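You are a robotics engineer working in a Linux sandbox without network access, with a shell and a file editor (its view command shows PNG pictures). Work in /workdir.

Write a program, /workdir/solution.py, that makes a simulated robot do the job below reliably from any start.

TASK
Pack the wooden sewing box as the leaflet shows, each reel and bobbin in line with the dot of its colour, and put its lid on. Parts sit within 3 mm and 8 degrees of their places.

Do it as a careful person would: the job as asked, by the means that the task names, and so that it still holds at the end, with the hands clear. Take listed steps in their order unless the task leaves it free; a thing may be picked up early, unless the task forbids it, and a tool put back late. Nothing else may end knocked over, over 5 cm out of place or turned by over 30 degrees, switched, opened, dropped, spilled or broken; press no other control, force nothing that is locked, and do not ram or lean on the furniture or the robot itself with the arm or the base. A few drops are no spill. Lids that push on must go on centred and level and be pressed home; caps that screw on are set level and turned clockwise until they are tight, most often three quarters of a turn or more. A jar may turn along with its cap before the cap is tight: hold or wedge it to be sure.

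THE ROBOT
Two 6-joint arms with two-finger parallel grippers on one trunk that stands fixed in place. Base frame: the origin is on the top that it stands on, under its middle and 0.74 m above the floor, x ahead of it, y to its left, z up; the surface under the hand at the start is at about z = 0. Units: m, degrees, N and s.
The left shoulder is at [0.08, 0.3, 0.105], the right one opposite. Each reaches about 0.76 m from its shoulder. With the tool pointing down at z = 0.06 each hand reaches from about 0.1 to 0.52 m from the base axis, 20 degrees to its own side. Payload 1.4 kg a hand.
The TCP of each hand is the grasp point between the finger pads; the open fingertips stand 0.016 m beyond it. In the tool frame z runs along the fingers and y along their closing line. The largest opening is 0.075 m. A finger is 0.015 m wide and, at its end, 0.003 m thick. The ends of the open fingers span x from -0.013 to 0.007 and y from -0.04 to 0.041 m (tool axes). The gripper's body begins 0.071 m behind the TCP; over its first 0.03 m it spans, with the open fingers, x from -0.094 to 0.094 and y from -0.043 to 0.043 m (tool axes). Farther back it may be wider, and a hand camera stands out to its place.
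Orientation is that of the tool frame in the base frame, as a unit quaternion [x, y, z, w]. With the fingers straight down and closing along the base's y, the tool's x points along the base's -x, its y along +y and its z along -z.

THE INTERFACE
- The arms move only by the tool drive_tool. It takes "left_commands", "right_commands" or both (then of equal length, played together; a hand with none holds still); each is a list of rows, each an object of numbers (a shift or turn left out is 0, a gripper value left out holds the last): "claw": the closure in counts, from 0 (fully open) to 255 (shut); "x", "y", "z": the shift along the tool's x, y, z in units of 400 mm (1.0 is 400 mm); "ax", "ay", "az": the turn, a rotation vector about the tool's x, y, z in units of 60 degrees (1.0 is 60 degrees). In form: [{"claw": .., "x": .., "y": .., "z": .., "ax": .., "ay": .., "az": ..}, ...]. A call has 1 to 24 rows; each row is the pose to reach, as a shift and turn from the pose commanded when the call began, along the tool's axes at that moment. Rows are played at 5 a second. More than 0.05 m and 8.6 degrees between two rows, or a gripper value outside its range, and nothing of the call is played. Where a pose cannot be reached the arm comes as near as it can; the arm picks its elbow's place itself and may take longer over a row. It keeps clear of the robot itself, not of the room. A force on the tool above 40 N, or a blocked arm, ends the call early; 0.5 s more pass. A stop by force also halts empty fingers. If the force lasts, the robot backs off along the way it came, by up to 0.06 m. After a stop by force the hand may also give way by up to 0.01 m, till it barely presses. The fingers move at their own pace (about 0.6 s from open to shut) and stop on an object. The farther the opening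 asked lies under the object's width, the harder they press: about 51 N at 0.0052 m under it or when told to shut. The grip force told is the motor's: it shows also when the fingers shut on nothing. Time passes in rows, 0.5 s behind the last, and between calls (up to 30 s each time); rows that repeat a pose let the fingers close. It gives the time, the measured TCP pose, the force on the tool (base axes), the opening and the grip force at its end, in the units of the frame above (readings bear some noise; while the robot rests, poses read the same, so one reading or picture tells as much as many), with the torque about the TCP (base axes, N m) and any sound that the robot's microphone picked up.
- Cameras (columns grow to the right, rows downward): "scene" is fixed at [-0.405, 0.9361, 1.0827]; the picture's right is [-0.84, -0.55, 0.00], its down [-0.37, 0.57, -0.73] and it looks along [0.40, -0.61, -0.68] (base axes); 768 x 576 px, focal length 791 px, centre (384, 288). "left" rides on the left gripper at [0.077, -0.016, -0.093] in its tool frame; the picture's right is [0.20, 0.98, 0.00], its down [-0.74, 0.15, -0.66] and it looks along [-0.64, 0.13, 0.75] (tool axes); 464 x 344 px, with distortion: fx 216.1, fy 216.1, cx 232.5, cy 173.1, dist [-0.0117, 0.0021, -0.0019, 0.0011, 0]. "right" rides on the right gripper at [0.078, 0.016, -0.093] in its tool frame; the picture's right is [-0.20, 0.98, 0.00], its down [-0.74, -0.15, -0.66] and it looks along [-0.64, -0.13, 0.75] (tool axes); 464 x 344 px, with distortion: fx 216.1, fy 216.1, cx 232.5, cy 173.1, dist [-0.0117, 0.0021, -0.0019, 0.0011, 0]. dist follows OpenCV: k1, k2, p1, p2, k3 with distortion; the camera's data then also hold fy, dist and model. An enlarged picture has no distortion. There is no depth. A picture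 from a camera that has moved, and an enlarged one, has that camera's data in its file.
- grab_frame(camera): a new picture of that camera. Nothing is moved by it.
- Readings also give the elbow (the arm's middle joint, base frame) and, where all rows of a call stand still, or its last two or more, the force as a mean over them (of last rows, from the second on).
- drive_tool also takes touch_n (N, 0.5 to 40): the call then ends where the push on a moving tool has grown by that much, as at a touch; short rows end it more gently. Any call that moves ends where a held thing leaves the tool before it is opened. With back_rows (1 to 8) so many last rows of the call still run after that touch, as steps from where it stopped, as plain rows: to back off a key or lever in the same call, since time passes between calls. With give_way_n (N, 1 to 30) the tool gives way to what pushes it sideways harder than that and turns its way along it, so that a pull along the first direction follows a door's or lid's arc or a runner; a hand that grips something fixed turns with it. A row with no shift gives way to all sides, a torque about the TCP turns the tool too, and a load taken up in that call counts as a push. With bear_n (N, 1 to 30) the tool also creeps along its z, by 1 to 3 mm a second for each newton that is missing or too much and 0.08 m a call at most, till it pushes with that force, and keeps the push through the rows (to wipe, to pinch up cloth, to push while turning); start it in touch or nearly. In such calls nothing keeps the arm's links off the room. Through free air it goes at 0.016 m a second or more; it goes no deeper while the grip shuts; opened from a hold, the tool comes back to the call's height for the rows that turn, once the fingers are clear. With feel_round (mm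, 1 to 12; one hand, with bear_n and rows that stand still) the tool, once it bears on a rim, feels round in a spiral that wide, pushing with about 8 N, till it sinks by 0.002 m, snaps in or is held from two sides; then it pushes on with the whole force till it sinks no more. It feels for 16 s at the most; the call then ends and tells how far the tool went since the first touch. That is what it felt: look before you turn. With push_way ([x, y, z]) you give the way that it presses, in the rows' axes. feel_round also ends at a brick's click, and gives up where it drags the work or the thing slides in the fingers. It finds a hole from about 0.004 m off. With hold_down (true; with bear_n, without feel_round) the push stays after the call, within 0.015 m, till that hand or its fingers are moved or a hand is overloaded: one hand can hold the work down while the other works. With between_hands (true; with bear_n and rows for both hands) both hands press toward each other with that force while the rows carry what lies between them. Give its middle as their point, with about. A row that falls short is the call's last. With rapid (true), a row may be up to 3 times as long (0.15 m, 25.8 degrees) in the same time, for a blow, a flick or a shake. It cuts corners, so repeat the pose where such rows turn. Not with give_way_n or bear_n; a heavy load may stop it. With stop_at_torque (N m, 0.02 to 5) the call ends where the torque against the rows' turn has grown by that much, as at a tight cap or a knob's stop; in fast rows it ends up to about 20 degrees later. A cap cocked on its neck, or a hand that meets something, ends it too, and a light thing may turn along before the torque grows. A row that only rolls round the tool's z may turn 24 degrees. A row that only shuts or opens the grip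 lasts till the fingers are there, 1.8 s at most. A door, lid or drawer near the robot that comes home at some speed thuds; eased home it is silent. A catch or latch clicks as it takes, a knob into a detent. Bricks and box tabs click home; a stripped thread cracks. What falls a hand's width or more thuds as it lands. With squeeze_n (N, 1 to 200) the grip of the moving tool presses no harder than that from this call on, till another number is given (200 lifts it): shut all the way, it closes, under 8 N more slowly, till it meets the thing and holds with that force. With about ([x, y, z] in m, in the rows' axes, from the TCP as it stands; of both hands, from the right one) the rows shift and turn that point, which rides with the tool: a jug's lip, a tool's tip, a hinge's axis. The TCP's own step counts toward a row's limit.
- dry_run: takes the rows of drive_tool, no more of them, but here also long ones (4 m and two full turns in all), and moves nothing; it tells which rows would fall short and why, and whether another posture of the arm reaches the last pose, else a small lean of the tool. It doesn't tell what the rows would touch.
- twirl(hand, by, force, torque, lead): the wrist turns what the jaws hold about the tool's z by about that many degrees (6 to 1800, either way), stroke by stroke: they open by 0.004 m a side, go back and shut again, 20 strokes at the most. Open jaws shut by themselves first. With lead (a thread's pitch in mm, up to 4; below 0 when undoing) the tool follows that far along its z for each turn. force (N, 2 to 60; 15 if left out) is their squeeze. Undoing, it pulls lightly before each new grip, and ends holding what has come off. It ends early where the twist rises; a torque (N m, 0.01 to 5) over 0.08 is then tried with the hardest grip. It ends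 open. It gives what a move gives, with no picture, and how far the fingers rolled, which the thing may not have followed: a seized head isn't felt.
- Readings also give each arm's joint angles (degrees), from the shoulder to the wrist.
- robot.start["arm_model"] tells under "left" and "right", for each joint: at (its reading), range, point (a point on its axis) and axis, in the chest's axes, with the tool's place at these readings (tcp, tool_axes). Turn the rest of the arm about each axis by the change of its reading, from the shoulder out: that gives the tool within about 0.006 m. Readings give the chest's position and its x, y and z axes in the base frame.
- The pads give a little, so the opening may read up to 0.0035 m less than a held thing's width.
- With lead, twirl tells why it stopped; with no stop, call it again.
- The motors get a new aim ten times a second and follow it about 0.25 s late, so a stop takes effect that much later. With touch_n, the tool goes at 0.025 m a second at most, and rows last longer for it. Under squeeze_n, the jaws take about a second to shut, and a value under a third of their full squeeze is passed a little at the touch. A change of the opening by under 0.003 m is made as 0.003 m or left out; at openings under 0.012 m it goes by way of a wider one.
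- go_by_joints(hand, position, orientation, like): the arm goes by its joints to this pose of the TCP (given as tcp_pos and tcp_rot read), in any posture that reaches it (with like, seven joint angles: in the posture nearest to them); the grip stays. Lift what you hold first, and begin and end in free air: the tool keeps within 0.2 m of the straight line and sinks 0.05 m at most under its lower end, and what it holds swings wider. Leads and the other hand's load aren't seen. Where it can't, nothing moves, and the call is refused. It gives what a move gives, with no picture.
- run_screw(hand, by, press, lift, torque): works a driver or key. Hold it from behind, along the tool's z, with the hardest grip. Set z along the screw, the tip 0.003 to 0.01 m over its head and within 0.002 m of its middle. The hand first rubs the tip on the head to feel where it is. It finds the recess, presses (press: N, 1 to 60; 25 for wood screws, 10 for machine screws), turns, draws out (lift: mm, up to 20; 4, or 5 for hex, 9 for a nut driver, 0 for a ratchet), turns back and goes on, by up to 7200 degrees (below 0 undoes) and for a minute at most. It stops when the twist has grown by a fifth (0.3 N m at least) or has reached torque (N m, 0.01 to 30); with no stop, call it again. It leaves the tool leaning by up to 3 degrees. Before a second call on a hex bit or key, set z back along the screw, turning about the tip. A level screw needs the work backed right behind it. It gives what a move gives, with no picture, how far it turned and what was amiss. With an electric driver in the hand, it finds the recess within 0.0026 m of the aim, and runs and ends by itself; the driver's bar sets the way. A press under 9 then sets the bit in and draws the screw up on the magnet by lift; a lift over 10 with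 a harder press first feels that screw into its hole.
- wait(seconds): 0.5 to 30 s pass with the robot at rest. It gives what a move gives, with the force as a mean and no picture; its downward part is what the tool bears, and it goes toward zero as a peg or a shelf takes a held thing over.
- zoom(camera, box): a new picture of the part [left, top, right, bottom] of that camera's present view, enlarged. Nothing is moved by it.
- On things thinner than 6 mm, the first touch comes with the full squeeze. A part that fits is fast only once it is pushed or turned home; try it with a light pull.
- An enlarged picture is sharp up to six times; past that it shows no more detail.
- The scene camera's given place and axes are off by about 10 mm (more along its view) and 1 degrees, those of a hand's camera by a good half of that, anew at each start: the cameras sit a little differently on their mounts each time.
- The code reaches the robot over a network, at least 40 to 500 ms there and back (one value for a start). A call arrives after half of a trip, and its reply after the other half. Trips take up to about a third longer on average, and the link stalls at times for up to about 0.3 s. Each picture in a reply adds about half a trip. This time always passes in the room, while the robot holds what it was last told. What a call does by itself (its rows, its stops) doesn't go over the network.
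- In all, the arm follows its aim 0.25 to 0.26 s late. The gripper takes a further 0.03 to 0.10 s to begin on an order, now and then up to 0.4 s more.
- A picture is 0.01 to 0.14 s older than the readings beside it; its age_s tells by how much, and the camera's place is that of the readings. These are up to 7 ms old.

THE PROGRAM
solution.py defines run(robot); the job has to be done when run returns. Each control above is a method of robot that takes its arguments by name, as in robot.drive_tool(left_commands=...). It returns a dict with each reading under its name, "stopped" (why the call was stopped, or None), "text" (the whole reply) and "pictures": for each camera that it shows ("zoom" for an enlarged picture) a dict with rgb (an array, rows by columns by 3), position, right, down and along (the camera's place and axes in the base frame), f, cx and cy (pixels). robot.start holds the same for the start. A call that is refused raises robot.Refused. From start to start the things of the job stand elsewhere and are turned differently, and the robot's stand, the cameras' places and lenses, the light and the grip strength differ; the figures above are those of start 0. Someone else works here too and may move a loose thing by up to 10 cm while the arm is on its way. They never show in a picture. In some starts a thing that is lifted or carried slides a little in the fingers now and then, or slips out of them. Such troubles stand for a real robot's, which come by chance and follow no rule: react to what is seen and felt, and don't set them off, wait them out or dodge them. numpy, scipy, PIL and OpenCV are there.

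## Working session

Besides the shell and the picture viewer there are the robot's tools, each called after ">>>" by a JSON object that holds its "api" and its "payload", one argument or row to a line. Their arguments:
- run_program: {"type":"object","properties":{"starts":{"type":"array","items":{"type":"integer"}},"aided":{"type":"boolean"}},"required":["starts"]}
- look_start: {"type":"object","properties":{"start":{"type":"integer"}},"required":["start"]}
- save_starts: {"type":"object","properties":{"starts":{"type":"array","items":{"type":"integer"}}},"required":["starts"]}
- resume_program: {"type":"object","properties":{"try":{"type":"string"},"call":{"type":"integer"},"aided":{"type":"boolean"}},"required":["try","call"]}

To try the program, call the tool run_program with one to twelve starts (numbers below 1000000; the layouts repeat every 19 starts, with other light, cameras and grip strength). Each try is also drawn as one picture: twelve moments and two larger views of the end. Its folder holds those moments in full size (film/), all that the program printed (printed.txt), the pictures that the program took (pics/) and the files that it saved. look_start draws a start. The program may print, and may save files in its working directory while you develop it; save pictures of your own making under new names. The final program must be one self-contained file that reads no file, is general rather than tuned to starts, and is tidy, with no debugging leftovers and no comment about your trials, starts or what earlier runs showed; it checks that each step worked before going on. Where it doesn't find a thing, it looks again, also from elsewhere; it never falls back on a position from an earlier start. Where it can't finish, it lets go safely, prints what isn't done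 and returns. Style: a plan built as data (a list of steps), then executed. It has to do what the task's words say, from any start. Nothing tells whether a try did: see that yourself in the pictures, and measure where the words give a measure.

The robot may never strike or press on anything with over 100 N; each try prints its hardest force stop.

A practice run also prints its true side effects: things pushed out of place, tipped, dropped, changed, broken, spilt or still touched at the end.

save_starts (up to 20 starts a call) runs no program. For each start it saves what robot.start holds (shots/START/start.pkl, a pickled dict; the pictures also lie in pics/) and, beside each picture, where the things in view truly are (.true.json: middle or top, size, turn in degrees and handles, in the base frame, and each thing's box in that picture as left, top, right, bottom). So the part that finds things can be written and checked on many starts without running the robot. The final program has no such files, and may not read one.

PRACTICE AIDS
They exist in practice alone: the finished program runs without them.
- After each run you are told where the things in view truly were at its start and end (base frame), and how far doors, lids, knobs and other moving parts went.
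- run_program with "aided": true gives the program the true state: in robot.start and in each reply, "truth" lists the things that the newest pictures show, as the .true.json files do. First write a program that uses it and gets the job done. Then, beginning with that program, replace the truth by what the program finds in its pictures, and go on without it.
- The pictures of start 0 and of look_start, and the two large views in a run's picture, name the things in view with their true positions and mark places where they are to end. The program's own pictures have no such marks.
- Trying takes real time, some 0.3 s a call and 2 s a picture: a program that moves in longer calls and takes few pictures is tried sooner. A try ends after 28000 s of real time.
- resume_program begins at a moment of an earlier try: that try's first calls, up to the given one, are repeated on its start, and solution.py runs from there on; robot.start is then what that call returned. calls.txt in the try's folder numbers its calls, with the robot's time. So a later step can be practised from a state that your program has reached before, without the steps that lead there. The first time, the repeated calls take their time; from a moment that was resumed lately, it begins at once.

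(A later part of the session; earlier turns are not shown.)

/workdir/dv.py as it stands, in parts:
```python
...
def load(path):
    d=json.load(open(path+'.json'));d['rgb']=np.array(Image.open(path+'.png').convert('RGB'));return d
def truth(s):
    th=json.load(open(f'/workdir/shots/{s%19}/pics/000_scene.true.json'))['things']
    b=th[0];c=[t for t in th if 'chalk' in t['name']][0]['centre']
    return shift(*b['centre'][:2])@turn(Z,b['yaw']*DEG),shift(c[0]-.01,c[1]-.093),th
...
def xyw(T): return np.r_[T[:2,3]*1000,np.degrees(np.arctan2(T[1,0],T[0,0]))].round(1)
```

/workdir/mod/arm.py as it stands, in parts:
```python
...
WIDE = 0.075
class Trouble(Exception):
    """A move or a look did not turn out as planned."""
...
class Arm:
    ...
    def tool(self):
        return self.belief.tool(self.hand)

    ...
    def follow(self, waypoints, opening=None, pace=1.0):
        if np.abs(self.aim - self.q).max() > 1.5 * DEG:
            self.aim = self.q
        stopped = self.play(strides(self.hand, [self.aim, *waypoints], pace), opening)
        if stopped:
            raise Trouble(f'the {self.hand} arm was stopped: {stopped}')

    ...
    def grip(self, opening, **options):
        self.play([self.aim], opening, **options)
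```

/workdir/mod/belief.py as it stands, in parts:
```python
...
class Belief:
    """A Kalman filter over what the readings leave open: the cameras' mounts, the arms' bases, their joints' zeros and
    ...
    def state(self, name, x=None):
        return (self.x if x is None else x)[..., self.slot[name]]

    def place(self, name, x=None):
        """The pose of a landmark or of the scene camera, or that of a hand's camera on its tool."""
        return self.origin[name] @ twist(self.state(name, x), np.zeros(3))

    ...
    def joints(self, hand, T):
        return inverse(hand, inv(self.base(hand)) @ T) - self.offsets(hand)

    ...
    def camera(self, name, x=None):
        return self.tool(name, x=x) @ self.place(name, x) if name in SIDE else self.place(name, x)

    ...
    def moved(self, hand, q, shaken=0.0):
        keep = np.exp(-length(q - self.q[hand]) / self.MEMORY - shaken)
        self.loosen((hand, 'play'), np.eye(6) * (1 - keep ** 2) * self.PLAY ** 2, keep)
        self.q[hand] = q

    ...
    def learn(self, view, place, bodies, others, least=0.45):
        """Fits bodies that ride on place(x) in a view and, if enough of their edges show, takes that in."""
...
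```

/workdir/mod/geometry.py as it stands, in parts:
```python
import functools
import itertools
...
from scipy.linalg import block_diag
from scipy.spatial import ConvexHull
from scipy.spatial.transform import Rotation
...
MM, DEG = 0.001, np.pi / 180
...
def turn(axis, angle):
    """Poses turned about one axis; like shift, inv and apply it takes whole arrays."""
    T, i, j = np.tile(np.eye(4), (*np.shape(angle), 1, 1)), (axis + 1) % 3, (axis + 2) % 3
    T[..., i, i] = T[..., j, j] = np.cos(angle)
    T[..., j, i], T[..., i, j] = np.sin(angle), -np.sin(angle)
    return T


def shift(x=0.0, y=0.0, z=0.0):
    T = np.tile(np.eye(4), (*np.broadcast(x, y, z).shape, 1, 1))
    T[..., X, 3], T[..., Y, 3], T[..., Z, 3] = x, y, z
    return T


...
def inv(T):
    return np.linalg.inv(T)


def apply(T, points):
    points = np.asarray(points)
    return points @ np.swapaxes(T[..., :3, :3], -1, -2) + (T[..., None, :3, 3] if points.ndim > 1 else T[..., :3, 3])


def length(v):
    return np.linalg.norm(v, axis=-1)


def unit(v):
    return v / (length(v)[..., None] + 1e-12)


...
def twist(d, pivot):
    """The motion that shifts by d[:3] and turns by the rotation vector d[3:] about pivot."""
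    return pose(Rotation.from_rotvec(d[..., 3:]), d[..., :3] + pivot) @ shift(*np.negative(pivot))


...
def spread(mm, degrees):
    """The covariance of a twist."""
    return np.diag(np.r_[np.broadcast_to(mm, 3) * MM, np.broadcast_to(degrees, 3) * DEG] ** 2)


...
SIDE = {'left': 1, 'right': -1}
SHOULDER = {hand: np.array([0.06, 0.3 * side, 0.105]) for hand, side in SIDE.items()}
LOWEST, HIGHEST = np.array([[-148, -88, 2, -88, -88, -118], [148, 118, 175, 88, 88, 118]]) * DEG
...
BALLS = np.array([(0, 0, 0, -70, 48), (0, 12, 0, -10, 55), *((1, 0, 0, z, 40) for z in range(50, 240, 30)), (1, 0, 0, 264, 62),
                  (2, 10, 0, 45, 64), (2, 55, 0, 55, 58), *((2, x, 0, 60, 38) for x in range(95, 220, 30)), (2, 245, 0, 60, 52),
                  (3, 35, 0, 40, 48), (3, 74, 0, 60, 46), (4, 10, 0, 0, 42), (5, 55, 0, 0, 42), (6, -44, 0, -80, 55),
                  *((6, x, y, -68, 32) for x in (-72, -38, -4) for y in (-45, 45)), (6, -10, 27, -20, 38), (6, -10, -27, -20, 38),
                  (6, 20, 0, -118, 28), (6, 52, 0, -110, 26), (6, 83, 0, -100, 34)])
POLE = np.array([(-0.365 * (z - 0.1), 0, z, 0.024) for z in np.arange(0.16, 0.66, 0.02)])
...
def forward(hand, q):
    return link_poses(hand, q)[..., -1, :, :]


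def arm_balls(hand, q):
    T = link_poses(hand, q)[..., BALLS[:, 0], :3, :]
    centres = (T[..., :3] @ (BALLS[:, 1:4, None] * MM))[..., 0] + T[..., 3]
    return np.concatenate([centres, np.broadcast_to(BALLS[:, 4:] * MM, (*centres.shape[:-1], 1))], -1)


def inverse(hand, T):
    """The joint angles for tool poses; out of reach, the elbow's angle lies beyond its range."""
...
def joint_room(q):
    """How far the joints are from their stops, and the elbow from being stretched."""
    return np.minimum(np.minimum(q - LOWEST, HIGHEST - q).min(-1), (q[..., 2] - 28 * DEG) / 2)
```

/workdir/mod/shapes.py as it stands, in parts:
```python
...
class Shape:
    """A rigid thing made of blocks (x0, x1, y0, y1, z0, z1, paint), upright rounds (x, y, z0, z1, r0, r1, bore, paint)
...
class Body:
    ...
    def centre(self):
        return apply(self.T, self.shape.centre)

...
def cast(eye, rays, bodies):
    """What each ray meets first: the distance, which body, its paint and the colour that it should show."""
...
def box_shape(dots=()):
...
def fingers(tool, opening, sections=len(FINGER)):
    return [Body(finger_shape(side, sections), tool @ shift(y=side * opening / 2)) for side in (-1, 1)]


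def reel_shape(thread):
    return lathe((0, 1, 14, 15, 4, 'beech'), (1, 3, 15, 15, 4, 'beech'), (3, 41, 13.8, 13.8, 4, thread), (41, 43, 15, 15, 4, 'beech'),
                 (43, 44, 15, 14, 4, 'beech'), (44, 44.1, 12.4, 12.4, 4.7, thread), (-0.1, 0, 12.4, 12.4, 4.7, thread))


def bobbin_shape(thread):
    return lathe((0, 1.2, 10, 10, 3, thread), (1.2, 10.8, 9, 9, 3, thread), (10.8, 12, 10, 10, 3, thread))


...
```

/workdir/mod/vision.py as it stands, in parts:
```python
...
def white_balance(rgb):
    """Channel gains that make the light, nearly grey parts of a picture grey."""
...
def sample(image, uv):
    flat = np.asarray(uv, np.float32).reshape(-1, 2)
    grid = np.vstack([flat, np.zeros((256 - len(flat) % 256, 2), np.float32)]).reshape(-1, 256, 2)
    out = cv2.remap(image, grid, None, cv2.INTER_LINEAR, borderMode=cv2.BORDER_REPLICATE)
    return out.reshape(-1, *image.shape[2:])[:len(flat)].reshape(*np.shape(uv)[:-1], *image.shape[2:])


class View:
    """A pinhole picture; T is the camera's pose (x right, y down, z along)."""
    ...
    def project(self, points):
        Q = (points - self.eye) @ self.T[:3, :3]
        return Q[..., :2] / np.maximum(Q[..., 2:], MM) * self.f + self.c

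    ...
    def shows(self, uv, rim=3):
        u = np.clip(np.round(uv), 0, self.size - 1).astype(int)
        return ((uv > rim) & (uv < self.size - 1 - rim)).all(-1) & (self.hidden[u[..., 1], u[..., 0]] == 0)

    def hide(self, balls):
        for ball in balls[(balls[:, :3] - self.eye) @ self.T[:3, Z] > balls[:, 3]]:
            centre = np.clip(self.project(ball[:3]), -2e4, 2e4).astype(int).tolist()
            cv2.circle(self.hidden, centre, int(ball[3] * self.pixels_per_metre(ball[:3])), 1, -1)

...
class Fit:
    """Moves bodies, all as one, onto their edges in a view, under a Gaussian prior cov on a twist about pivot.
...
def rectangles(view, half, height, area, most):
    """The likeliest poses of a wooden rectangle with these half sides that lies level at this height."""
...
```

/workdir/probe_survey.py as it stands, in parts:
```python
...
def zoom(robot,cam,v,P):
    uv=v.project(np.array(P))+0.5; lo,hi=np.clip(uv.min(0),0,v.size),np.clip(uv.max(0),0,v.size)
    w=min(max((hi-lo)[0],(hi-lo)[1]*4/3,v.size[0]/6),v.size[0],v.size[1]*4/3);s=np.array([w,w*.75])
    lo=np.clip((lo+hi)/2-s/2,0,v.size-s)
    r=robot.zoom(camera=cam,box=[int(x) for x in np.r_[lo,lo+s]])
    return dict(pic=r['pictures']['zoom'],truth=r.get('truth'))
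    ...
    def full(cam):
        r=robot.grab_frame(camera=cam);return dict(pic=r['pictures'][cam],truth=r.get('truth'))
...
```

```bash
cd /workdir && cat > mod/planner.py <<'E'
from arm import *

# ---------------------------------------------------------------- room to move

TILTS = np.arange(-138, 139, 6) * DEG
PINCH = np.array([-1.5, 0, 11]) * MM
GAP, RELAY = 2.5 * MM, 4.0


class Kind:
    """A sort of part. A hold is (height, spin, offset, width, dislike), in mm and degrees; spins is how often it looks
    the same in a turn about its axis, and flips about its side; set down askew by up to lean, it falls onto its foot."""

    def __init__(self, shape, colour, holds, spins=24, flips=2, lean=18):
        self.shape, self.colour, self.round, self.lean = shape, colour, spins > 2, lean * DEG
        height, spin, offset, width, self.dislike = np.array(holds, float).T
        self.widths, self.lowest = width * MM, height.min() * MM
        self.spins = turn(Z, np.arange(spins) * 2 * np.pi / spins)
        self.flips = shift(*shape.centre) @ turn(Y, np.arange(flips) * 2 * np.pi / flips) @ shift(*-shape.centre)
        self.twins = (self.flips[:, None] @ self.spins).reshape(-1, 4, 4)
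        holds = shift(offset * MM, 0, height * MM) @ turn(Z, spin * DEG)
        self.grasps = self.twins @ (holds @ turn(Y, np.pi - TILTS)[:, None] @ shift(*-PINCH))[:, :, None]
        self.outline = shape.points[::1 + len(shape.points) // 150]


def heights(width, *levels):
    return [(level, 0, 0, width, 0.25 * i) for i, level in enumerate(levels)]


@functools.cache
def hand_balls(opening):
    """Small balls along the edges of the gripper and its camera; the farther from the fingertips, the larger."""
    z = np.r_[16, 13.4, np.arange(10, -20, -4), np.arange(-22, -73, -7)]
    back, front, thick = (np.interp(-z, -FINGER[:, 0], FINGER[:, i]) for i in (1, 2, 3))
    finger = np.vstack([np.c_[x, y + opening / MM / 2, z] for x, y in (
        (back, 0 * z), (front, 0 * z), (front, thick), (back + 0.3 * thick, 0.7 * thick), ((back + front) / 2, 0.9 * thick))])
    palm = [(x, y, -70) for x in range(-94, 20, 12) for y in (0, 22, 43)]
    half = np.vstack([np.c_[finger, np.interp(finger[:, Z], (-60, 10), (5, 1.2))], np.c_[palm, np.full(len(palm), 5)],
                      [(83, 17, -100, 23), (52, 10, -108, 24), (20, 10, -110, 28)]])
    return np.vstack([half, half * (1, -1, 1, 1)]) * MM


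def carry(T, balls):
    centres = apply(T, balls[:, :3])
    return np.concatenate([centres, np.broadcast_to(balls[:, 3:], (*centres.shape[:-1], 1))], -1)


def gap_between(balls, others):
    a, b = balls[..., :3], others[:, :3]
    apart = np.sqrt(np.abs((a * a).sum(-1)[..., None] + (b * b).sum(-1) - 2 * a @ b.T))
    return ((apart - others[:, 3]).min(-1) - balls[..., 3]).min(-1)


class Terrain:
    """The heights of things as seen from above, and for each height how far each place is from anything higher."""

    CELL, CORNER, SIZE = 1.5 * MM, np.array([-0.09, -0.54]), np.array([560, 860])

    def __init__(self, bodies):
        self.height = np.zeros(self.SIZE, np.float32)
        for hull in sorted((apply(body.T, hull) for body in bodies for hull in body.shape.hulls), key=lambda h: h[:, Z].max()):
            step = 0.5 * MM if hull[:, Z].max() < 0.075 else 0.015
            corners = np.round((hull[:, 1::-1] - self.CORNER[::-1]) / self.CELL * 16).astype(np.int32)
            cv2.fillConvexPoly(self.height, cv2.convexHull(corners), max(np.ceil(hull[:, Z].max() / step - 0.3) * step, 0.0), shift=4)
        self.levels, self.maps = np.unique(self.height), {}

    def cells(self, points):
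        return np.clip(np.round((points[..., :2] - self.CORNER) / self.CELL), 0, self.SIZE - 1).astype(np.int32) @ (self.SIZE[1], 1)

    def top(self, points):
        return self.height.ravel()[self.cells(points)]

    def clearance(self, balls, margin=0.0):
        """The least sideways distance from some balls to anything that reaches up to them."""
        radius, cells = balls[..., 3] + margin, self.cells(balls)
        level, room = np.searchsorted(self.levels, balls[..., Z] - radius, 'right') - 1, np.zeros(cells.shape, np.float32)
        for k in np.flatnonzero(np.bincount(level[level >= 0])):
            if k not in self.maps:
                free = cv2.distanceTransform((self.height <= self.levels[k]).astype(np.uint8), cv2.DIST_L2, 5)
                self.maps[k] = np.minimum(free * 3, 255).astype(np.uint8).ravel()
            here = level == k
            room[here] = self.maps[k][cells[here]] * (self.CELL / 3)
        return (room - radius).min(-1)

    def settle(self, shape, T):
        """A pose raised or lowered till the shape rests on the ground."""
        points = apply(T, shape.points)
        return shift(z=np.percentile(self.top(points) - points[:, Z], 99)) @ T

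    def lift(self, kind, T):
        """How far a part has to rise to be free of its neighbours, and the fingers to be free of the part."""
        points, lifts = apply(T, kind.outline), np.arange(0.015, 0.12, 0.005)
        free = self.clearance(carry(shift(z=lifts), np.c_[points, np.full(len(points), 8 * MM)])) > 0
        return max(lifts[free.argmax()], np.ptp(points[:, Z]) - kind.lowest * abs(T[Z, Z]) + 0.012)


LINK_BALLS = (BALLS[:, 0] >= 2) & (BALLS[:, 0] <= 5)


def route(belief, terrain, hand, goal, load):
    """Waypoints in joint angles that take an arm, with the balls of its load, to a goal with room to spare."""
    start, raised = belief.q[hand], np.array([0, 5, 11, 19, 30, 45])[:, None] * DEG * (0, -1, 0, 0, 0, 0)
    folded = [np.r_[q[0], np.array([-25, 115, 65, 0]) * DEG, q[5]] for q in (start, goal)]
    ways = np.array([(start, a, b, goal) for a in (*(start + raised), folded[0]) for b in (*(goal + raised), folded[1])])
    q = np.concatenate([np.linspace(ways[:, i], ways[:, i + 1], n, axis=1)[:, 1:] for i, n in enumerate((6, 28, 7))], 1)[:, :-1]
    arm, tools = belief.balls(hand, q), belief.tool(hand, q)
    balls = np.concatenate([arm[..., LINK_BALLS, :], carry(tools, load)], -2)
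    other, = set(SIDE) - {hand}
    apart = gap_between(arm, np.vstack([belief.balls(other), POLE])).min(1)
    tight = [(terrain.clearance(balls, margin) < 0).sum(1) for margin in (0.5 * MM, 5 * MM, 14 * MM)]
    effort = np.abs(np.diff(ways, axis=1)).max(2).sum(1) + 2 * (tools[..., Z, 3].max(1) - tools[..., Z, 3].min())
    cost = effort + 1.5 * tight[1] + 0.15 * tight[2] + np.where((tight[0] > 0) | (apart < 0) | (ways[..., 1].min(1) < LOWEST[1]), np.inf, 0)
    if not np.isfinite(cost.min()):
        raise Trouble(f'no free way for the {hand} arm')
    return list(ways[cost.argmin(), 1:])


# ---------------------------------------------------------------- where and how to hold a part

PARKED = {'left': np.array([75, -35, 125, 70, 0, 0]) * DEG, 'right': np.array([0, -65, 140, 60, 0, 0]) * DEG}


def opening_for(width, gap):
    return round(float(np.clip(width + 2 * gap, 0.013, WIDE)), 3)


def strain(belief, terrain, hand, tools, width, lift):
    """How awkward it is to come straight down to each of some tool poses (infinite: impossible), and the room at the fingers."""
    shape, tools = tools.shape[:-2], tools.reshape(-1, 4, 4)
    cost, room = np.full(len(tools), np.inf), np.zeros(len(tools))
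    i = np.flatnonzero((tools[:, Z, Z] < -0.42) & (np.abs(tools[:, Z, Y]) < 0.4))
    if len(i):
        q = belief.joints(hand, tools[i])
        slack = np.minimum(joint_room(q), joint_room(belief.joints(hand, shift(z=lift) @ tools[i])))
        i, q, slack = (a[slack > 1.5 * DEG] for a in (i, q, slack))
    if len(i):
        room[i] = np.minimum(*(terrain.clearance(carry(tools[i], hand_balls(w))) for w in (round(width, 3), opening_for(width, GAP))))
        other, = set(SIDE) - {hand}
        arm = belief.balls(hand, q)
        free = np.minimum(terrain.clearance(arm[:, LINK_BALLS]), gap_between(arm, np.vstack([belief.balls(other, PARKED[other]), POLE])))
        cost[i] = (4 * np.exp(-room[i] / (2 * MM)) + 2.5 * np.exp(-slack / (4 * DEG)) + 2 * (1 + tools[i, Z, Z]) + 12 * tools[i, Z, Y] ** 2
                   + 0.06 * q[:, 5] ** 2 + np.where((room[i] > 0) & (free > 5 * MM), 0, np.inf))
    return cost.reshape(shape), room.reshape(shape)


@dataclasses.dataclass
class Move:
    """A way down to a part that lies, or is to lie, at pose T."""
    cost: float
    hand: str = ''
    T: np.ndarray = None
    tool: np.ndarray = None
    width: float = 0.0
    room: float = 0.0
    lift: float = 0.0
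    final: bool = False


class Router:
    """Plans one part's way to its goal, if need be over stops on the table, where the other hand or another grip takes over.
    With no goal, any stop far enough from where the part is will do."""

    def __init__(self, belief, terrain, kind, goal, source):
        self.belief, self.terrain, self.kind, self.goal, self.source = belief, terrain, kind, goal, source
        self.onward = {hand: np.full(kind.grasps.shape[:2], np.inf) if goal is None else self.table(hand, goal) for hand in SIDE}
        self.stops, self.depth = [], 0

    def strains(self, hand, T, grasps):
        lift = self.terrain.lift(self.kind, T)
        both = [strain(self.belief, self.terrain, hand, T @ grasps[:, k], width, lift) for k, width in enumerate(self.kind.widths)]
        return *np.stack(both, 2), lift

    def table(self, hand, T):
        """The least strain at a pose for each tilt and hold."""
        return self.strains(hand, T, self.kind.grasps[:, :, :len(self.kind.spins) * (1 + (T[Z, Z] < 0.5 and len(self.kind.flips) > 1))])[0].min(2)

    def rests(self, lying):
        """Poses on free parts of the table, well apart."""
        kind, rests = self.kind, []
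        spots = shift(*np.array(list(itertools.product(np.arange(0.13, 0.4, 0.02), np.arange(-0.3, 0.3, 0.02)))).T)
        if lying:
            turns = turn(Z, np.arange(6) * np.pi / 3) @ shift(-kind.shape.centre[Z], 0, kind.shape.hi[X]) @ turn(Y, 90 * DEG)
        else:
            turns = turn(Z, np.arange(1 if kind.round else 6) * np.pi / 6)
        for R in turns:
            outline = apply(R, kind.outline) * (1, 1, 0) + (0, 0, MM)
            room = self.terrain.clearance(carry(spots, np.c_[outline, np.zeros(len(outline))]))
            merit = np.minimum(room, 0.05) - 0.2 * length(spots[:, :2, 3] - (0.2, 0))
            if self.goal is None:
                merit[length(spots[:, :2, 3] - self.source[:2, 3]) < 0.08] = -1
            for _ in range(5 if len(turns) == 1 else 2):
                k = np.where(room > 0.012, merit, -1).argmax()
                if room[k] > 0.012 and merit[k] > -1:
                    rests.append(spots[k] @ R)
                    merit[length(spots[:, :2, 3] - spots[k, :2, 3]) < 0.055] = -1
        return rests

    def leans(self, T):
        most = int(self.kind.lean / (6 * DEG) + 0.01) if T[Z, Z] > 0.5 else 0
        return [(k, 1.5 * (k / max(most, 1)) ** 2) for k in range(-most, most + 1)]

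    def widen(self):
        """Adds stops where the part stands, and the next time stops where it lies."""
        self.depth += 1
        if self.depth == 1 or self.kind.round:
            self.stops += [[T, {hand: self.table(hand, T) for hand in SIDE}, np.inf] for T in self.rests(self.depth > 1)]
        for _ in range(2):
            for stop in self.stops:
                T, tables, _ = stop
                done = self.goal is None and T[Z, Z] > 0.5
                stop[2] = 0 if done else RELAY * (1 + (T[Z, Z] < 0.5)) + min((tables[h] + self.kind.dislike + self.onward[h]).min() for h in SIDE)
            for (T, tables, later), hand in itertools.product(self.stops, SIDE):
                for k, dislike in self.leans(T):
                    self.onward[hand] = np.minimum(self.onward[hand], np.roll(tables[hand], k, 0) + dislike + later)

    def search(self, moves):
        while True:
            best = min(moves(), key=lambda move: move.cost, default=Move(np.inf))
            if best.cost < (RELAY + 1, 4 * RELAY, np.inf)[self.depth] or self.depth == 2:
                return best
            self.widen()

    def take(self, T, hands=SIDE, nearness=0.0):
        """The best grasp of the part at pose T; with nearness, one that needs little turning of the hand."""
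        strains = {hand: self.strains(hand, T, self.kind.grasps) for hand in hands}

        def moves():
            for hand, (cost, room, lift) in strains.items():
                tools = T @ self.kind.grasps
                turning = 3 - np.einsum('...ij,ij', tools[..., :3, :3], self.belief.tool(hand)[:3, :3])
                total = cost + (self.onward[hand] + self.kind.dislike)[..., None] + nearness * np.sqrt(np.abs(turning))
                k = np.unravel_index(total.argmin(), total.shape)
                yield Move(total[k], hand, T, tools[k], self.kind.widths[k[1]], room[k], lift)

        return self.search(moves)

    def put(self, hand, grip, width, nearness=0.0):
        """The best place to bring the part to, held at pose grip in the tool."""
        def move(T, poses, dislike, final):
            lift, tools = self.terrain.lift(self.kind, T), poses @ inv(grip)
            cost, room = strain(self.belief, self.terrain, hand, tools, width, lift)
            cost = cost + dislike + nearness * np.sqrt(np.abs(3 - np.einsum('...ij,ij', tools[..., :3, :3], self.belief.tool(hand)[:3, :3])))
            k = cost.argmin()
            return Move(cost[k], hand, poses[k], tools[k], width, room[k], lift, final)

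        def moves():
            if self.goal is not None:
                yield move(self.goal, self.goal @ self.kind.twins, 0, True)
            for T, _, later in self.stops:
                for k, dislike in self.leans(T):
                    askew = twist(np.r_[0, 0, 0, grip[Y, :3] * k * 6 * DEG], self.kind.shape.centre)
                    poses = T @ self.kind.twins @ askew
                    poses[:, Z, 3] -= apply(poses, self.kind.outline)[..., Z].min(1)
                    yield move(T, poses, dislike + later, False)

        return self.search(moves)
E
sed -i 's/^import functools/import dataclasses\nimport functools/' mod/geometry.py
cat > t.py <<'E'
from dv import *
from planner import *
for q in [(0,-35,125,70),(0,-65,140,60),(0,-80,170,15),(0,-70,150,40),(0,15,90,70),(0,-25,115,65),(0,-60,120,80),(0,-45,110,80)]:
    q=np.r_[q,0,0]*DEG;T=forward('right',q);b=arm_balls('right',q)
    print(np.degrees(q),T[:3,3],T[:3,2],'xmin',(b[:,0]-b[:,3]).min().round(3),'xmax',(b[:,0]+b[:,3]).max().round(3),'zmax',(b[:,2]+b[:,3]).max().round(3),'linkzmin',(b[LINK_BALLS,2]-b[LINK_BALLS,3]).min().round(3))
E
python t.py
```

```text
[  0. -35. 125.  70.   0.   0.] [ 0.214 -0.3    0.14 ] [ 0.342  0.    -0.94 ] xmin -0.133 xmax 0.301 zmax 0.434 linkzmin 0.218
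[  0. -65. 140.  60.   0.   0.] [ 0.201 -0.3    0.137] [ 0.707  0.    -0.707] xmin -0.225 xmax 0.235 zmax 0.39 linkzmin 0.199
[  0. -80. 170.  15.   0.   0.] [ 0.286 -0.3    0.106] [ 0.966  0.    -0.259] xmin -0.242 xmax 0.307 zmax 0.296 linkzmin 0.132
[  0. -70. 150.  40.   0.   0.] [ 0.249 -0.3    0.139] [ 0.866  0.    -0.5  ] xmin -0.23 xmax 0.275 zmax 0.362 linkzmin 0.177
[ 0. 15. 90. 70.  0.  0.] [ 0.378 -0.3    0.111] [ 0.087  0.    -0.996] xmin 0.012 xmax 0.513 zmax 0.465 linkzmin 0.184
[  0. -25. 115.  65.   0.   0.] [ 0.275 -0.3    0.168] [ 0.423  0.    -0.906] xmin -0.094 xmax 0.345 zmax 0.457 linkzmin 0.245
[  0. -60. 120.  80.   0.   0.] [ 0.154 -0.3    0.199] [ 0.643  0.    -0.766] xmin -0.226 xmax 0.198 zmax 0.463 linkzmin 0.217
[  0. -45. 110.  80.   0.   0.] [ 0.192 -0.3    0.228] [ 0.574  0.    -0.819] xmin -0.181 xmax 0.244 zmax 0.502 linkzmin 0.273
```

```bash
cd /workdir && cat > t.py <<'E'
from dv import *
o=pickle.load(open('runs/006_start1/survey.pkl','rb'))
for k in ('scene','far','rightpark','rightfing'): print({a:b for a,b in o[k]['pic'].items() if a!='rgb'})
for s in range(19):
    th=truth(s)[2]; print(s,[(t['name'][-4:],t['centre'],t['yaw']) for t in th if 'lid' in t['name'] or 'leaf' in t['name']], xyw(truth(s)[0]),xyw(truth(s)[1]),np.round(start(s)['pictures']['scene']['position'],2))
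E
python t.py; cat statm.py | head -30
```

```text
{'position': array([0.017, 0.219, 1.155]), 'right': array([-0.111, -0.994,  0.   ]), 'down': array([-0.973,  0.108, -0.204]), 'along': array([ 0.202, -0.022, -0.979]), 'f': 726.4, 'cx': 384.0, 'cy': 288.0, 'age_s': 0.103}
{'position': array([0.017, 0.219, 1.155]), 'right': array([-0.111, -0.994,  0.   ]), 'down': array([-0.973,  0.108, -0.204]), 'along': array([ 0.202, -0.022, -0.979]), 'f': 1788.1, 'cx': -83.7, 'cy': 571.1, 'age_s': 0.072}
{'position': array([ 0.113, -0.283,  0.2  ]), 'right': array([0.19 , 0.979, 0.073]), 'down': array([ 0.465, -0.155,  0.872]), 'along': array([ 0.865, -0.131, -0.485]), 'f': 216.1, 'cx': 232.5, 'cy': 173.1, 'fy': 216.1, 'dist': array([-0.012,  0.002, -0.002,  0.001,  0.   ]), 'model': 'radial', 'age_s': 0.042}
{'position': array([ 0.113, -0.283,  0.2  ]), 'right': array([0.19 , 0.979, 0.073]), 'down': array([ 0.465, -0.155,  0.872]), 'along': array([ 0.865, -0.131, -0.485]), 'f': 354.6, 'cx': 220.1, 'cy': 136.8, 'age_s': 0.024}
0 [(' lid', [0.333, 0.403, 0.024], 179.0)] [365. 130. -90.] [ 365. -165.    0.] [-0.4   0.94  1.08]
1 [] [ 314.  195. -166.] [365. -65.   0.] [0.02 0.22 1.16]
2 [] [369. 227.  92.] [365. -65.   0.] [-0.01  0.21  1.12]
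3 [] [392. 233. -89.] [365. -65.   0.] [0.05 0.23 1.12]
4 [] [303. 236. 157.] [365. -65.   0.] [-0.1   0.41  1.12]
5 [] [320. 138. -90.] [ 365. -165.    0.] [-0.04  0.1   1.04]
6 [] [372. 144. -92.] [ 365. -165.    0.] [-0.11  0.02  1.08]
7 [] [294.  98. 157.] [ 365. -215.    0.] [-0.41  0.76  0.69]
8 [] [339. 235. -93.] [365. -65.   0.] [0.06 0.17 1.16]
9 [] [341. 245. -10.] [365. -65.   0.] [-0.    0.12  1.11]
10 [] [ 311.  233. -174.] [365. -65.   0.] [-0.11 -0.3   0.98]
11 [] [349. 232. -82.] [365. -65.   0.] [-0.1   0.29  1.12]
12 [] [ 332.  100. -176.] [ 365. -165.    0.] [-0.08  0.11  1.12]
13 [] [310. 132. -90.] [ 315. -165.    0.] [-0.34 -0.38  0.83]
14 [] [319. 226.  13.] [365. -65.   0.] [-0.24 -0.28  0.86]
15 [] [365. 245. -90.] [365. -65.   0.] [0.05 0.2  1.15]
16 [] [383. 140. -88.] [ 365. -165.    0.] [-0.01  0.13  1.17]
17 [] [315. 142. -91.] [ 315. -165.    0.] [-0.07  0.05  1.09]
18 [] [393. 130. -87.] [ 365. -165.    0.] [-0.09  0.02  0.61]
import sys; sys.path.insert(0,'src')
from vis import *
import boxm,pickle,json
BOX=boxm.make(pickle.load(open('/workdir/boxfit2.pkl','rb'))[0])
B0=dict(X=140,Y=120,H=6,lw=5,lh=9,pr=2.5,ph=12,p0=-110,p1=-50,py=31,pp=62,sx=10,sy=31,sr=11.6,si=8.5,sh=20,kx=10,ky=93,kl=23.9,kw=7.9,kil=20.7,kiw=4.7,kh=20,dx=122,dy=60,dw=5,di=3.2,do=9,dh=18)
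def board(p):
    g=type('P',(),p);F=g.H
    B=[(-g.X,g.X,-g.Y,g.Y,0,F,'board')]
    for s in (-1,1):
        B+=[(*sorted((s*g.X,s*(g.X-g.lw))),-g.Y,g.Y,F,g.lh,'board'),(*sorted((g.kx+s*g.kiw,g.kx+s*g.kw)),g.ky-g.kl,g.ky+g.kl,F,g.kh,'beech'),(g.kx-g.kiw,g.kx+g.kiw,*sorted((g.ky+s*g.kil,g.ky+s*g.kl)),F,g.kh,'beech')]
        for t in (-1,1): B+=[(*sorted((g.dx+s*g.di,g.dx+s*g.do)),t*g.dy-g.dw,t*g.dy+g.dw,F,g.dh,'beech')]
    R=[(g.sx,g.sy,F,g.sh,g.sr,g.sr,g.si,'beech')]+[(x,g.py-k*g.pp,F,g.ph,g.pr,g.pr,0,'beech') for x,k in ((g.p0,0),(g.p0,1),(g.p0,2),(g.p1,0),(g.p1,2))]
    return Shape(B,R)
def truth(s):
    th=json.load(open(f'/workdir/shots/{s}/pics/000_scene.true.json'))['things']
    b=th[0];c=[t for t in th if 'chalk' in t['name']][0]['centre']
    return pose(rz(np.radians(b['yaw'])),(*b['centre'][:2],0)),pose(None,(c[0]-.01,c[1]-.093,0)),th
def rectify(v,x0,x1,y0,y1,z,res):
    X,Y=np.meshgrid(np.arange(x1,x0,-res),np.arange(y1,y0,-res),indexing='ij')
    uv=v.project(np.dstack([X,Y,np.full_like(X,z)])).astype(np.float32)
    return cv2.remap(v.rgb,uv,None,cv2.INTER_CUBIC)
PAINT.update(plate=(85,85,92),foot=(140,140,142),paper=(245,245,245),print=(110,65,35))
S0=dict(x0=24,x1=93,y0=200,y1=400,h=2,r=50,ph=45,px=0,py=0)
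def stand(p):
    g=type('P',(),p)
    return Shape([(g.x0,g.x1,g.y0,g.y1,0,g.h,'plate'),(g.x0,g.x1,-g.y1,-g.y0,0,g.h,'plate')],[(g.px,g.py,0,g.ph,g.r,g.r,0,'foot')])
L0=dict(X=138,Y=95,z0=6,z1=12,hx=30,hy=8,H=36)
def lid(p):
    g=type('P',(),p)
    return Shape([(-g.X,g.X,-g.Y,g.Y,g.z0,g.z1,'lid'),(-g.hx,g.hx,-g.hy,g.hy,g.z1,g.H,'beech'),(-129,129,-86,86,0,g.z0,'beech')])
```

```bash
cd /workdir && sed -i "s/'right': np.array(\[0, -65, 140, 60, 0, 0\])/'right': np.array([0, -60, 120, 80, 0, 0])/" mod/planner.py && cat > mod/world.py <<'E'
from planner import *

# ---------------------------------------------------------------- the things of the job


@dataclasses.dataclass(eq=False)
class Part:
    """seat is its place in the box (mm), catch how high above that it can first be caught, and T where it is, if known."""
    name: str
    kind: Kind
    seat: tuple
    catch: float
    T: np.ndarray = None
    packed: bool = False

    @property
    def body(self):
        return Body(self.kind.shape, self.T)


def make_parts():
    """The parts, those first that are the easiest to tell from the rest."""
    flat = [(22, 0, 0, 8, 0), (28, 0, 0, 8, 0.25), (22, 90, 0, 40, 1), (28, 90, 0, 40, 1.25)]
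    along = [(height, 0, offset, 5, abs(offset) / 25 + height / 30 - 1) for height in (30, 38) for offset in (0, -25, 25, -50, 50)]
    return [Part('lid', Kind(LID, 'wood', heights(16, 22), 2, 1, 0), (0, 0, RIM - 6, 0), 6),
            Part('tape measure', Kind(TAPE, 'pink', heights(48, 12.8, 14.8)), (-34, -2, FLOOR, 0), 5.7),
            Part('pincushion', Kind(CUSHION, 'green', heights(40, 14.8, 17.5), flips=1), (100, 52, FLOOR, 0), 7.6),
            Part('needle tube', Kind(TUBE, 'purple', heights(16, 34, 43), lean=6), (100, -26, FLOOR, 0), 15.6),
            Part('divider', Kind(DIVIDER, 'beech', along, 2, 2, 0), (64, 0, FLOOR, 90), 46.1),
            *(Part(f'{t} reel', Kind(reel_shape(t), t, heights(30, 26, 33)), (0, 50, FLOOR, 0), 26.1) for t in THREADS[::-1]),
            Part('chalk', Kind(CHALK, 'chalk', flat, 2, 4, 6), (100, -62, FLOOR, 0), 13.4),
            Part('thimble', Kind(THIMBLE, 'brass', heights(18, 8, 11), flips=1), (100, 6, 26.6, 0), 12),
            *(Part(f'{t} bobbin', Kind(bobbin_shape(t), t, heights(20, 7, 8.4, 9.8)), (0, -56, SHELF, 0), 9.2) for t in THREADS[::-1])]


BOX_AREA, BOARD_AREA, LID_AREA = ((0.14, 0.55), (-0.08, 0.42)), ((0.14, 0.55), (-0.38, 0.1)), ((0.12, 0.56), (0.22, 0.72))
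PART_AREAS = (((0.27, 0.57), (-0.38, 0.13)), ((0.01, 0.32), (-0.38, 0.13)))
UNEXPLORED = Body(Shape([(100, 520, -400, 700, 0, 70, 'table'), (520, 760, -400, 700, 0, 250, 'paper')], pitch=100), np.eye(4))
ASIDE = {hand: np.array([(base, *bend, 0, 0) for base in bases for bend in ((-60, 120, 80), (-35, 125, 70), (-75, 150, 45), (0, 80, 80))]) * DEG
         for hand, bases in (('left', (75, 0, 40, 110, 140, -35)), ('right', (0, 30, 60)))}


def grid(area, n=7, height=0.02):
    return np.array([(x, y, height) for x in np.linspace(*area[0], n) for y in np.linspace(*area[1], n)])


def around(point, reach):
    return (point[X] - reach, point[X] + reach), (point[Y] - reach, point[Y] + reach)


class World:
    """What is known of the table, and the looks that keep it up to date."""

    def __init__(self, robot):
        self.robot, self.belief = robot, Belief(robot.start)
        self.arms = {hand: Arm(robot, hand, self.belief) for hand in SIDE}
        self.gain = {name: white_balance(picture['rgb']) for name, picture in robot.start['pictures'].items()}
        self.lens = {name: View(name, picture, self.gain[name]) for name, picture in robot.start['pictures'].items()}
        self.parts = {part.name: part for part in make_parts()}
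        self.landmarks, self.leaflet, self.wall, self.dots = {}, None, -0.39, np.zeros((5, 5))
        self.surveyed = False

    # ------------------------------------------------------------ bodies

    def landmark(self, name):
        return Body(self.landmarks[name], self.belief.place(name))

    def goal(self, part):
        x, y, z, yaw = part.seat
        if part.kind.colour in THREADS:
            x = COLUMNS[self.threads().index(part.kind.colour)]
        return self.belief.place('box') @ shift(x * MM, y * MM, z * MM) @ turn(Z, yaw * DEG)

    def threads(self):
        """The dots' colours from one end of the shelf to the other."""
        return tuple(THREADS[k] for k in linear_sum_assignment(self.dots)[1])

    def things(self, *but):
        for part in self.parts.values():
            if part.packed:
                part.T = self.goal(part)
        return [part.body for part in self.parts.values() if part.T is not None and part not in but]

    def fixtures(self, *but):
        return [STAND, POSTS, *filter(None, [self.leaflet]), *(self.landmark(name) for name in self.landmarks if name not in but)]

    def scenery(self, view, *but):
        """All bodies that a view may show, but for some."""
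        bodies = [TABLE, *self.fixtures(*but), *self.things(*but)]
        if view.name in SIDE:
            bodies += [Body(PALM, view.tool), *fingers(view.tool, view.opening)]
        return bodies

    def terrain(self, *but):
        wall = Body(Shape([(-90, 760, -600, self.wall / MM, 0, 600, 'table')], pitch=100), np.eye(4))
        return Terrain([wall, *self.fixtures(), *self.things(*but), *([] if self.surveyed else [UNEXPLORED])])

    # ------------------------------------------------------------ moving about

    def travel(self, hand, goal, terrain=None, load=np.zeros((0, 4)), opening=None, pace=1.0):
        arm = self.arms[hand]
        if np.abs(goal - arm.q).max() > 0.8 * DEG:
            balls = np.vstack([hand_balls(round(max(arm.opening, opening or 0), 2))[::2], load])
            arm.follow(route(self.belief, terrain or self.terrain(), hand, goal, balls), opening, pace)

    def park(self, *hands):
        for hand in hands:
            self.travel(hand, PARKED[hand])

    def unblock(self, points):
        """Moves the arms to where they hide the fewest of some points from the scene camera."""
        eye = self.belief.camera('scene')[:3, 3]
        rays = unit(points - eye)
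        for hand, postures in ASIDE.items():
            balls = self.belief.balls(hand, np.vstack([self.belief.q[hand], postures]))
            centres = balls[..., :3] - eye
            hidden = ((centres ** 2).sum(-1)[..., None] - (centres @ rays.T) ** 2 < (balls[..., 3:] + 0.01) ** 2).any(1).mean(1)
            cost = hidden[1:] + 0.015 * length(postures - self.belief.q[hand]) + 0.02
            for k in np.argsort(cost)[:np.sum(cost < hidden[0])]:
                with contextlib.suppress(Trouble):
                    self.travel(hand, postures[k])
                    break

    def visit(self, hand, point, side=0.0):
        """Turns a hand's camera on a point, from so far to the side; tells whether it could."""
        out = point - SHOULDER[hand]
        yaw, tilt, far = np.array(list(itertools.product(np.arange(-75, 76, 15) * DEG, np.arange(0, 46, 15) * DEG, (0.1, 0.13, 0.17, 0.22)))).T
        tools = shift(*point) @ turn(Z, np.arctan2(out[Y], out[X]) + yaw) @ turn(Y, np.pi - tilt) @ shift(0.1 * far - 0.04, 0, -far)
        q, (other,) = self.belief.joints(hand, tools), set(SIDE) - {hand}
        cost = np.where((joint_room(q) > 3 * DEG) & (tools[:, Z, 3] > 0.11), np.abs(yaw - side) + tilt + 6 * far, np.inf)
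        self.park(other)
        for k in np.argsort(cost)[:min(np.isfinite(cost).sum(), 4)]:
            with contextlib.suppress(Trouble):
                self.travel(hand, q[k], opening=WIDE)
                return True
        return False

    # ------------------------------------------------------------ looking

    def picture(self, name, points=None, most=6.0):
        """A view of a camera, enlarged up to most times to hold some points."""
        if points is None:
            picture = self.robot.grab_frame(camera=name)['pictures'][name]
        else:
            lens = self.lens[name]
            lens.T = self.belief.camera(name)
            uv = np.clip(lens.project(points), 0, lens.size)
            size = np.clip((np.ptp(uv, axis=0) / lens.size).max(), 1 / most, 1) * lens.size
            corner = np.clip((uv.min(0) + uv.max(0) - size) / 2, 0, lens.size - size)
            picture = self.robot.zoom(camera=name, box=np.r_[corner, corner + size].astype(int).tolist())['pictures']['zoom']
        view = View(name, picture, self.gain[name])
        if name in SIDE:
            self.belief.moved(name, inverse(name, view.T @ inv(self.belief.origin[name])))
            view.tool, view.opening = self.belief.tool(name), self.arms[name].opening
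        view.T = self.belief.camera(name)
        for hand in set(SIDE) - {name}:
            view.hide(self.belief.balls(hand)[1:])
        view.hide(POLE)
        return view

    def align(self, view, *but):
        """Corrects the belief by the landmarks in a view, and tells how well each one showed."""
        scores = {}
        for name in self.landmarks:
            body = self.landmark(name)
            if view.shows(view.project(apply(body.T, body.shape.points[::7]))).mean() > 0.03:
                fit = self.belief.learn(view, functools.partial(self.belief.place, name), [body], self.scenery(view, name, *but))
                scores[name] = fit.score if fit.count >= 40 else 0.0
                if view.name in SIDE:
                    view.tool = self.belief.tool(view.name)
        return scores

    def overview(self, area):
        self.unblock(grid(area))
        view = self.picture('scene', grid(area))
        self.align(view)
        return view

    def calibrate(self, hand):
        """Finds how the camera sits on a hand, from its open fingers."""
        view = self.picture(hand, apply(self.belief.tool(hand), [(x, y, z) for x, z in ((0.01, 0.035), (-0.05, -0.05)) for y in (-0.06, 0.06)]))
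        fit = self.belief.learn(view, lambda x: self.belief.tool(hand, x=x), fingers(view.tool, view.opening, 5),
                                fingers(view.tool @ shift(z=-0.1 * MM), view.opening + 0.2 * MM), 0.3)
        return fit.score

    def read_dots(self, view):
        points = apply(self.belief.place('box'), np.array([(x, DOT_ROW, SHELF) for x in COLUMNS]) * MM)
        uv, clear = view.project(points), cast(view.eye, unit(points - view.eye), self.scenery(view))[0] > length(points - view.eye) - 2 * MM
        colours, expected = sample(view.rgb, uv), RGB[[PAINTS.index(t) for t in THREADS]]
        self.dots += (clear & view.shows(uv))[:, None] * length(colours[:, None] - expected)

    def best_rectangle(self, view, shape, height, area, *but):
        """The pose of a box, board or lid anywhere in an area, and the share of its edges that the view shows."""
        others, found = self.scenery(view, *but), [(None, 0.0)]
        for T in rectangles(view, shape.hi[:2], height, area, 6):
            for twin in (T, T @ turn(Z, np.pi)):
                fit = Fit(view, [Body(shape, twin)], others, twin[:3, 3], spread((6, 6, 8), (1, 1, 2)))
                found.append((fit.motion @ twin, fit.score * min(fit.count / 150, 1)))
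            if max(score for _, score in found) > 0.8:
                break
        return max(found, key=lambda f: f[1])

    def find_landmark(self, name, shape, height, area):
        for _ in range(3):
            view = self.overview(area)
            T, score = self.best_rectangle(view, shape, height, area, name)
            print(name, xyw(T), round(score, 2))
            if score > 0.5:
                self.landmarks[name] = shape
                self.belief.put(name, shift(*T[:2, 3]) @ turn(Z, np.arctan2(T[Y, X], T[X, X])), spread((8, 8, 0), (0, 0, 1.5)))
                self.align(view)
                return view
            area = tuple((lo - 0.05, hi + 0.05) for lo, hi in area)
        raise Trouble(f'the {name} was not found')


def xyw(T): return np.r_[T[:2, 3] * 1000, np.degrees(np.arctan2(T[1, 0], T[0, 0]))].round(1)
E
sed -i 's/^import dataclasses/import contextlib\nimport dataclasses/; s/^from scipy.spatial import ConvexHull/from scipy.optimize import linear_sum_assignment\nfrom scipy.spatial import ConvexHull/' mod/geometry.py
cat > solution.py <<'E'
import sys,pickle,time; sys.path.insert(0,'/workdir/mod')
from world import *
np.set_printoptions(precision=2,suppress=True,linewidth=170)
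def run(robot):
    t0=time.time()
    w=World(robot);views={}
    for h,a in w.arms.items():
        a.follow([a.q-np.array([0,20,0,0,0,0])*DEG])
    w.park(*SIDE)
    print('fingers',[round(w.calibrate(h),2) for h in SIDE],[w.belief.state(h)*1000 for h in SIDE])
    v=w.picture('scene');views['scene']=v
    f=w.belief.learn(v,lambda x:np.eye(4),[STAND],[TABLE,POSTS]);print('stand',round(f.score,2),f.count)
    views['box']=w.find_landmark('box',box_shape(),RIM*MM,BOX_AREA)
    views['board']=w.find_landmark('board',BOARD,6*MM,BOARD_AREA)
    views['lid']=w.overview(LID_AREA)
    views['leaf']=w.overview(((0.48,0.72),(-0.12,0.52)))
    for i,a in enumerate(PART_AREAS): views[f'parts{i}']=w.overview(a)
    box,board=w.belief.place('box')[:3,3],w.belief.place('board')[:3,3]
    for i,(h,p,side) in enumerate([('left',box,0),('left',box,-0.8),('left',board+(0,.08,0),0),('right',board+(-.1,0,0),0),('right',board+(.05,0,0),0.6),('right',board+(.1,-.08,0),-0.6)]):
        if w.visit(h,p,side):
            v=w.picture(h);views[f'{h}{i}']=v;print(h,{k:round(s,2) for k,s in w.align(v).items()},end=' ')
    print(xyw(w.belief.place('box')),xyw(w.belief.place('board')),round(time.time()-t0))
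    for v in views.values(): v.maps={};v.rgb=v.rgb.astype(np.float16);v.__dict__.pop('hsv',0)
    pickle.dump((views,w.belief,w.gain),open('survey.pkl','wb'))
E
cat > t.py <<'E'
from dv import *
from world import *
class R:
    start=start(1)
    def drive_tool(s,**k): raise SystemExit(str(k)[:300])
w=World(R())
t=time.time();T=w.terrain();print(time.time()-t,T.levels)
t=time.time()
w.belief.q['left']=w.belief.q['left']-np.array([0,20,0,0,0,0])*DEG
print(np.degrees(route(w.belief,T,'left',PARKED['left'],hand_balls(.075)[::2])),time.time()-t,len(hand_balls(.075)))
E
python t.py
```

```text
0.0050945281982421875 [0.    0.002 0.044 0.068 0.07  0.105 0.15  0.18  0.255 0.6  ]
[[ -0.379   5.961  72.885  82.413  -0.239  -0.49 ]
 [ 75.    -35.    125.     70.      0.      0.   ]
 [ 75.    -35.    125.     70.      0.      0.   ]] 0.2138674259185791 246
```

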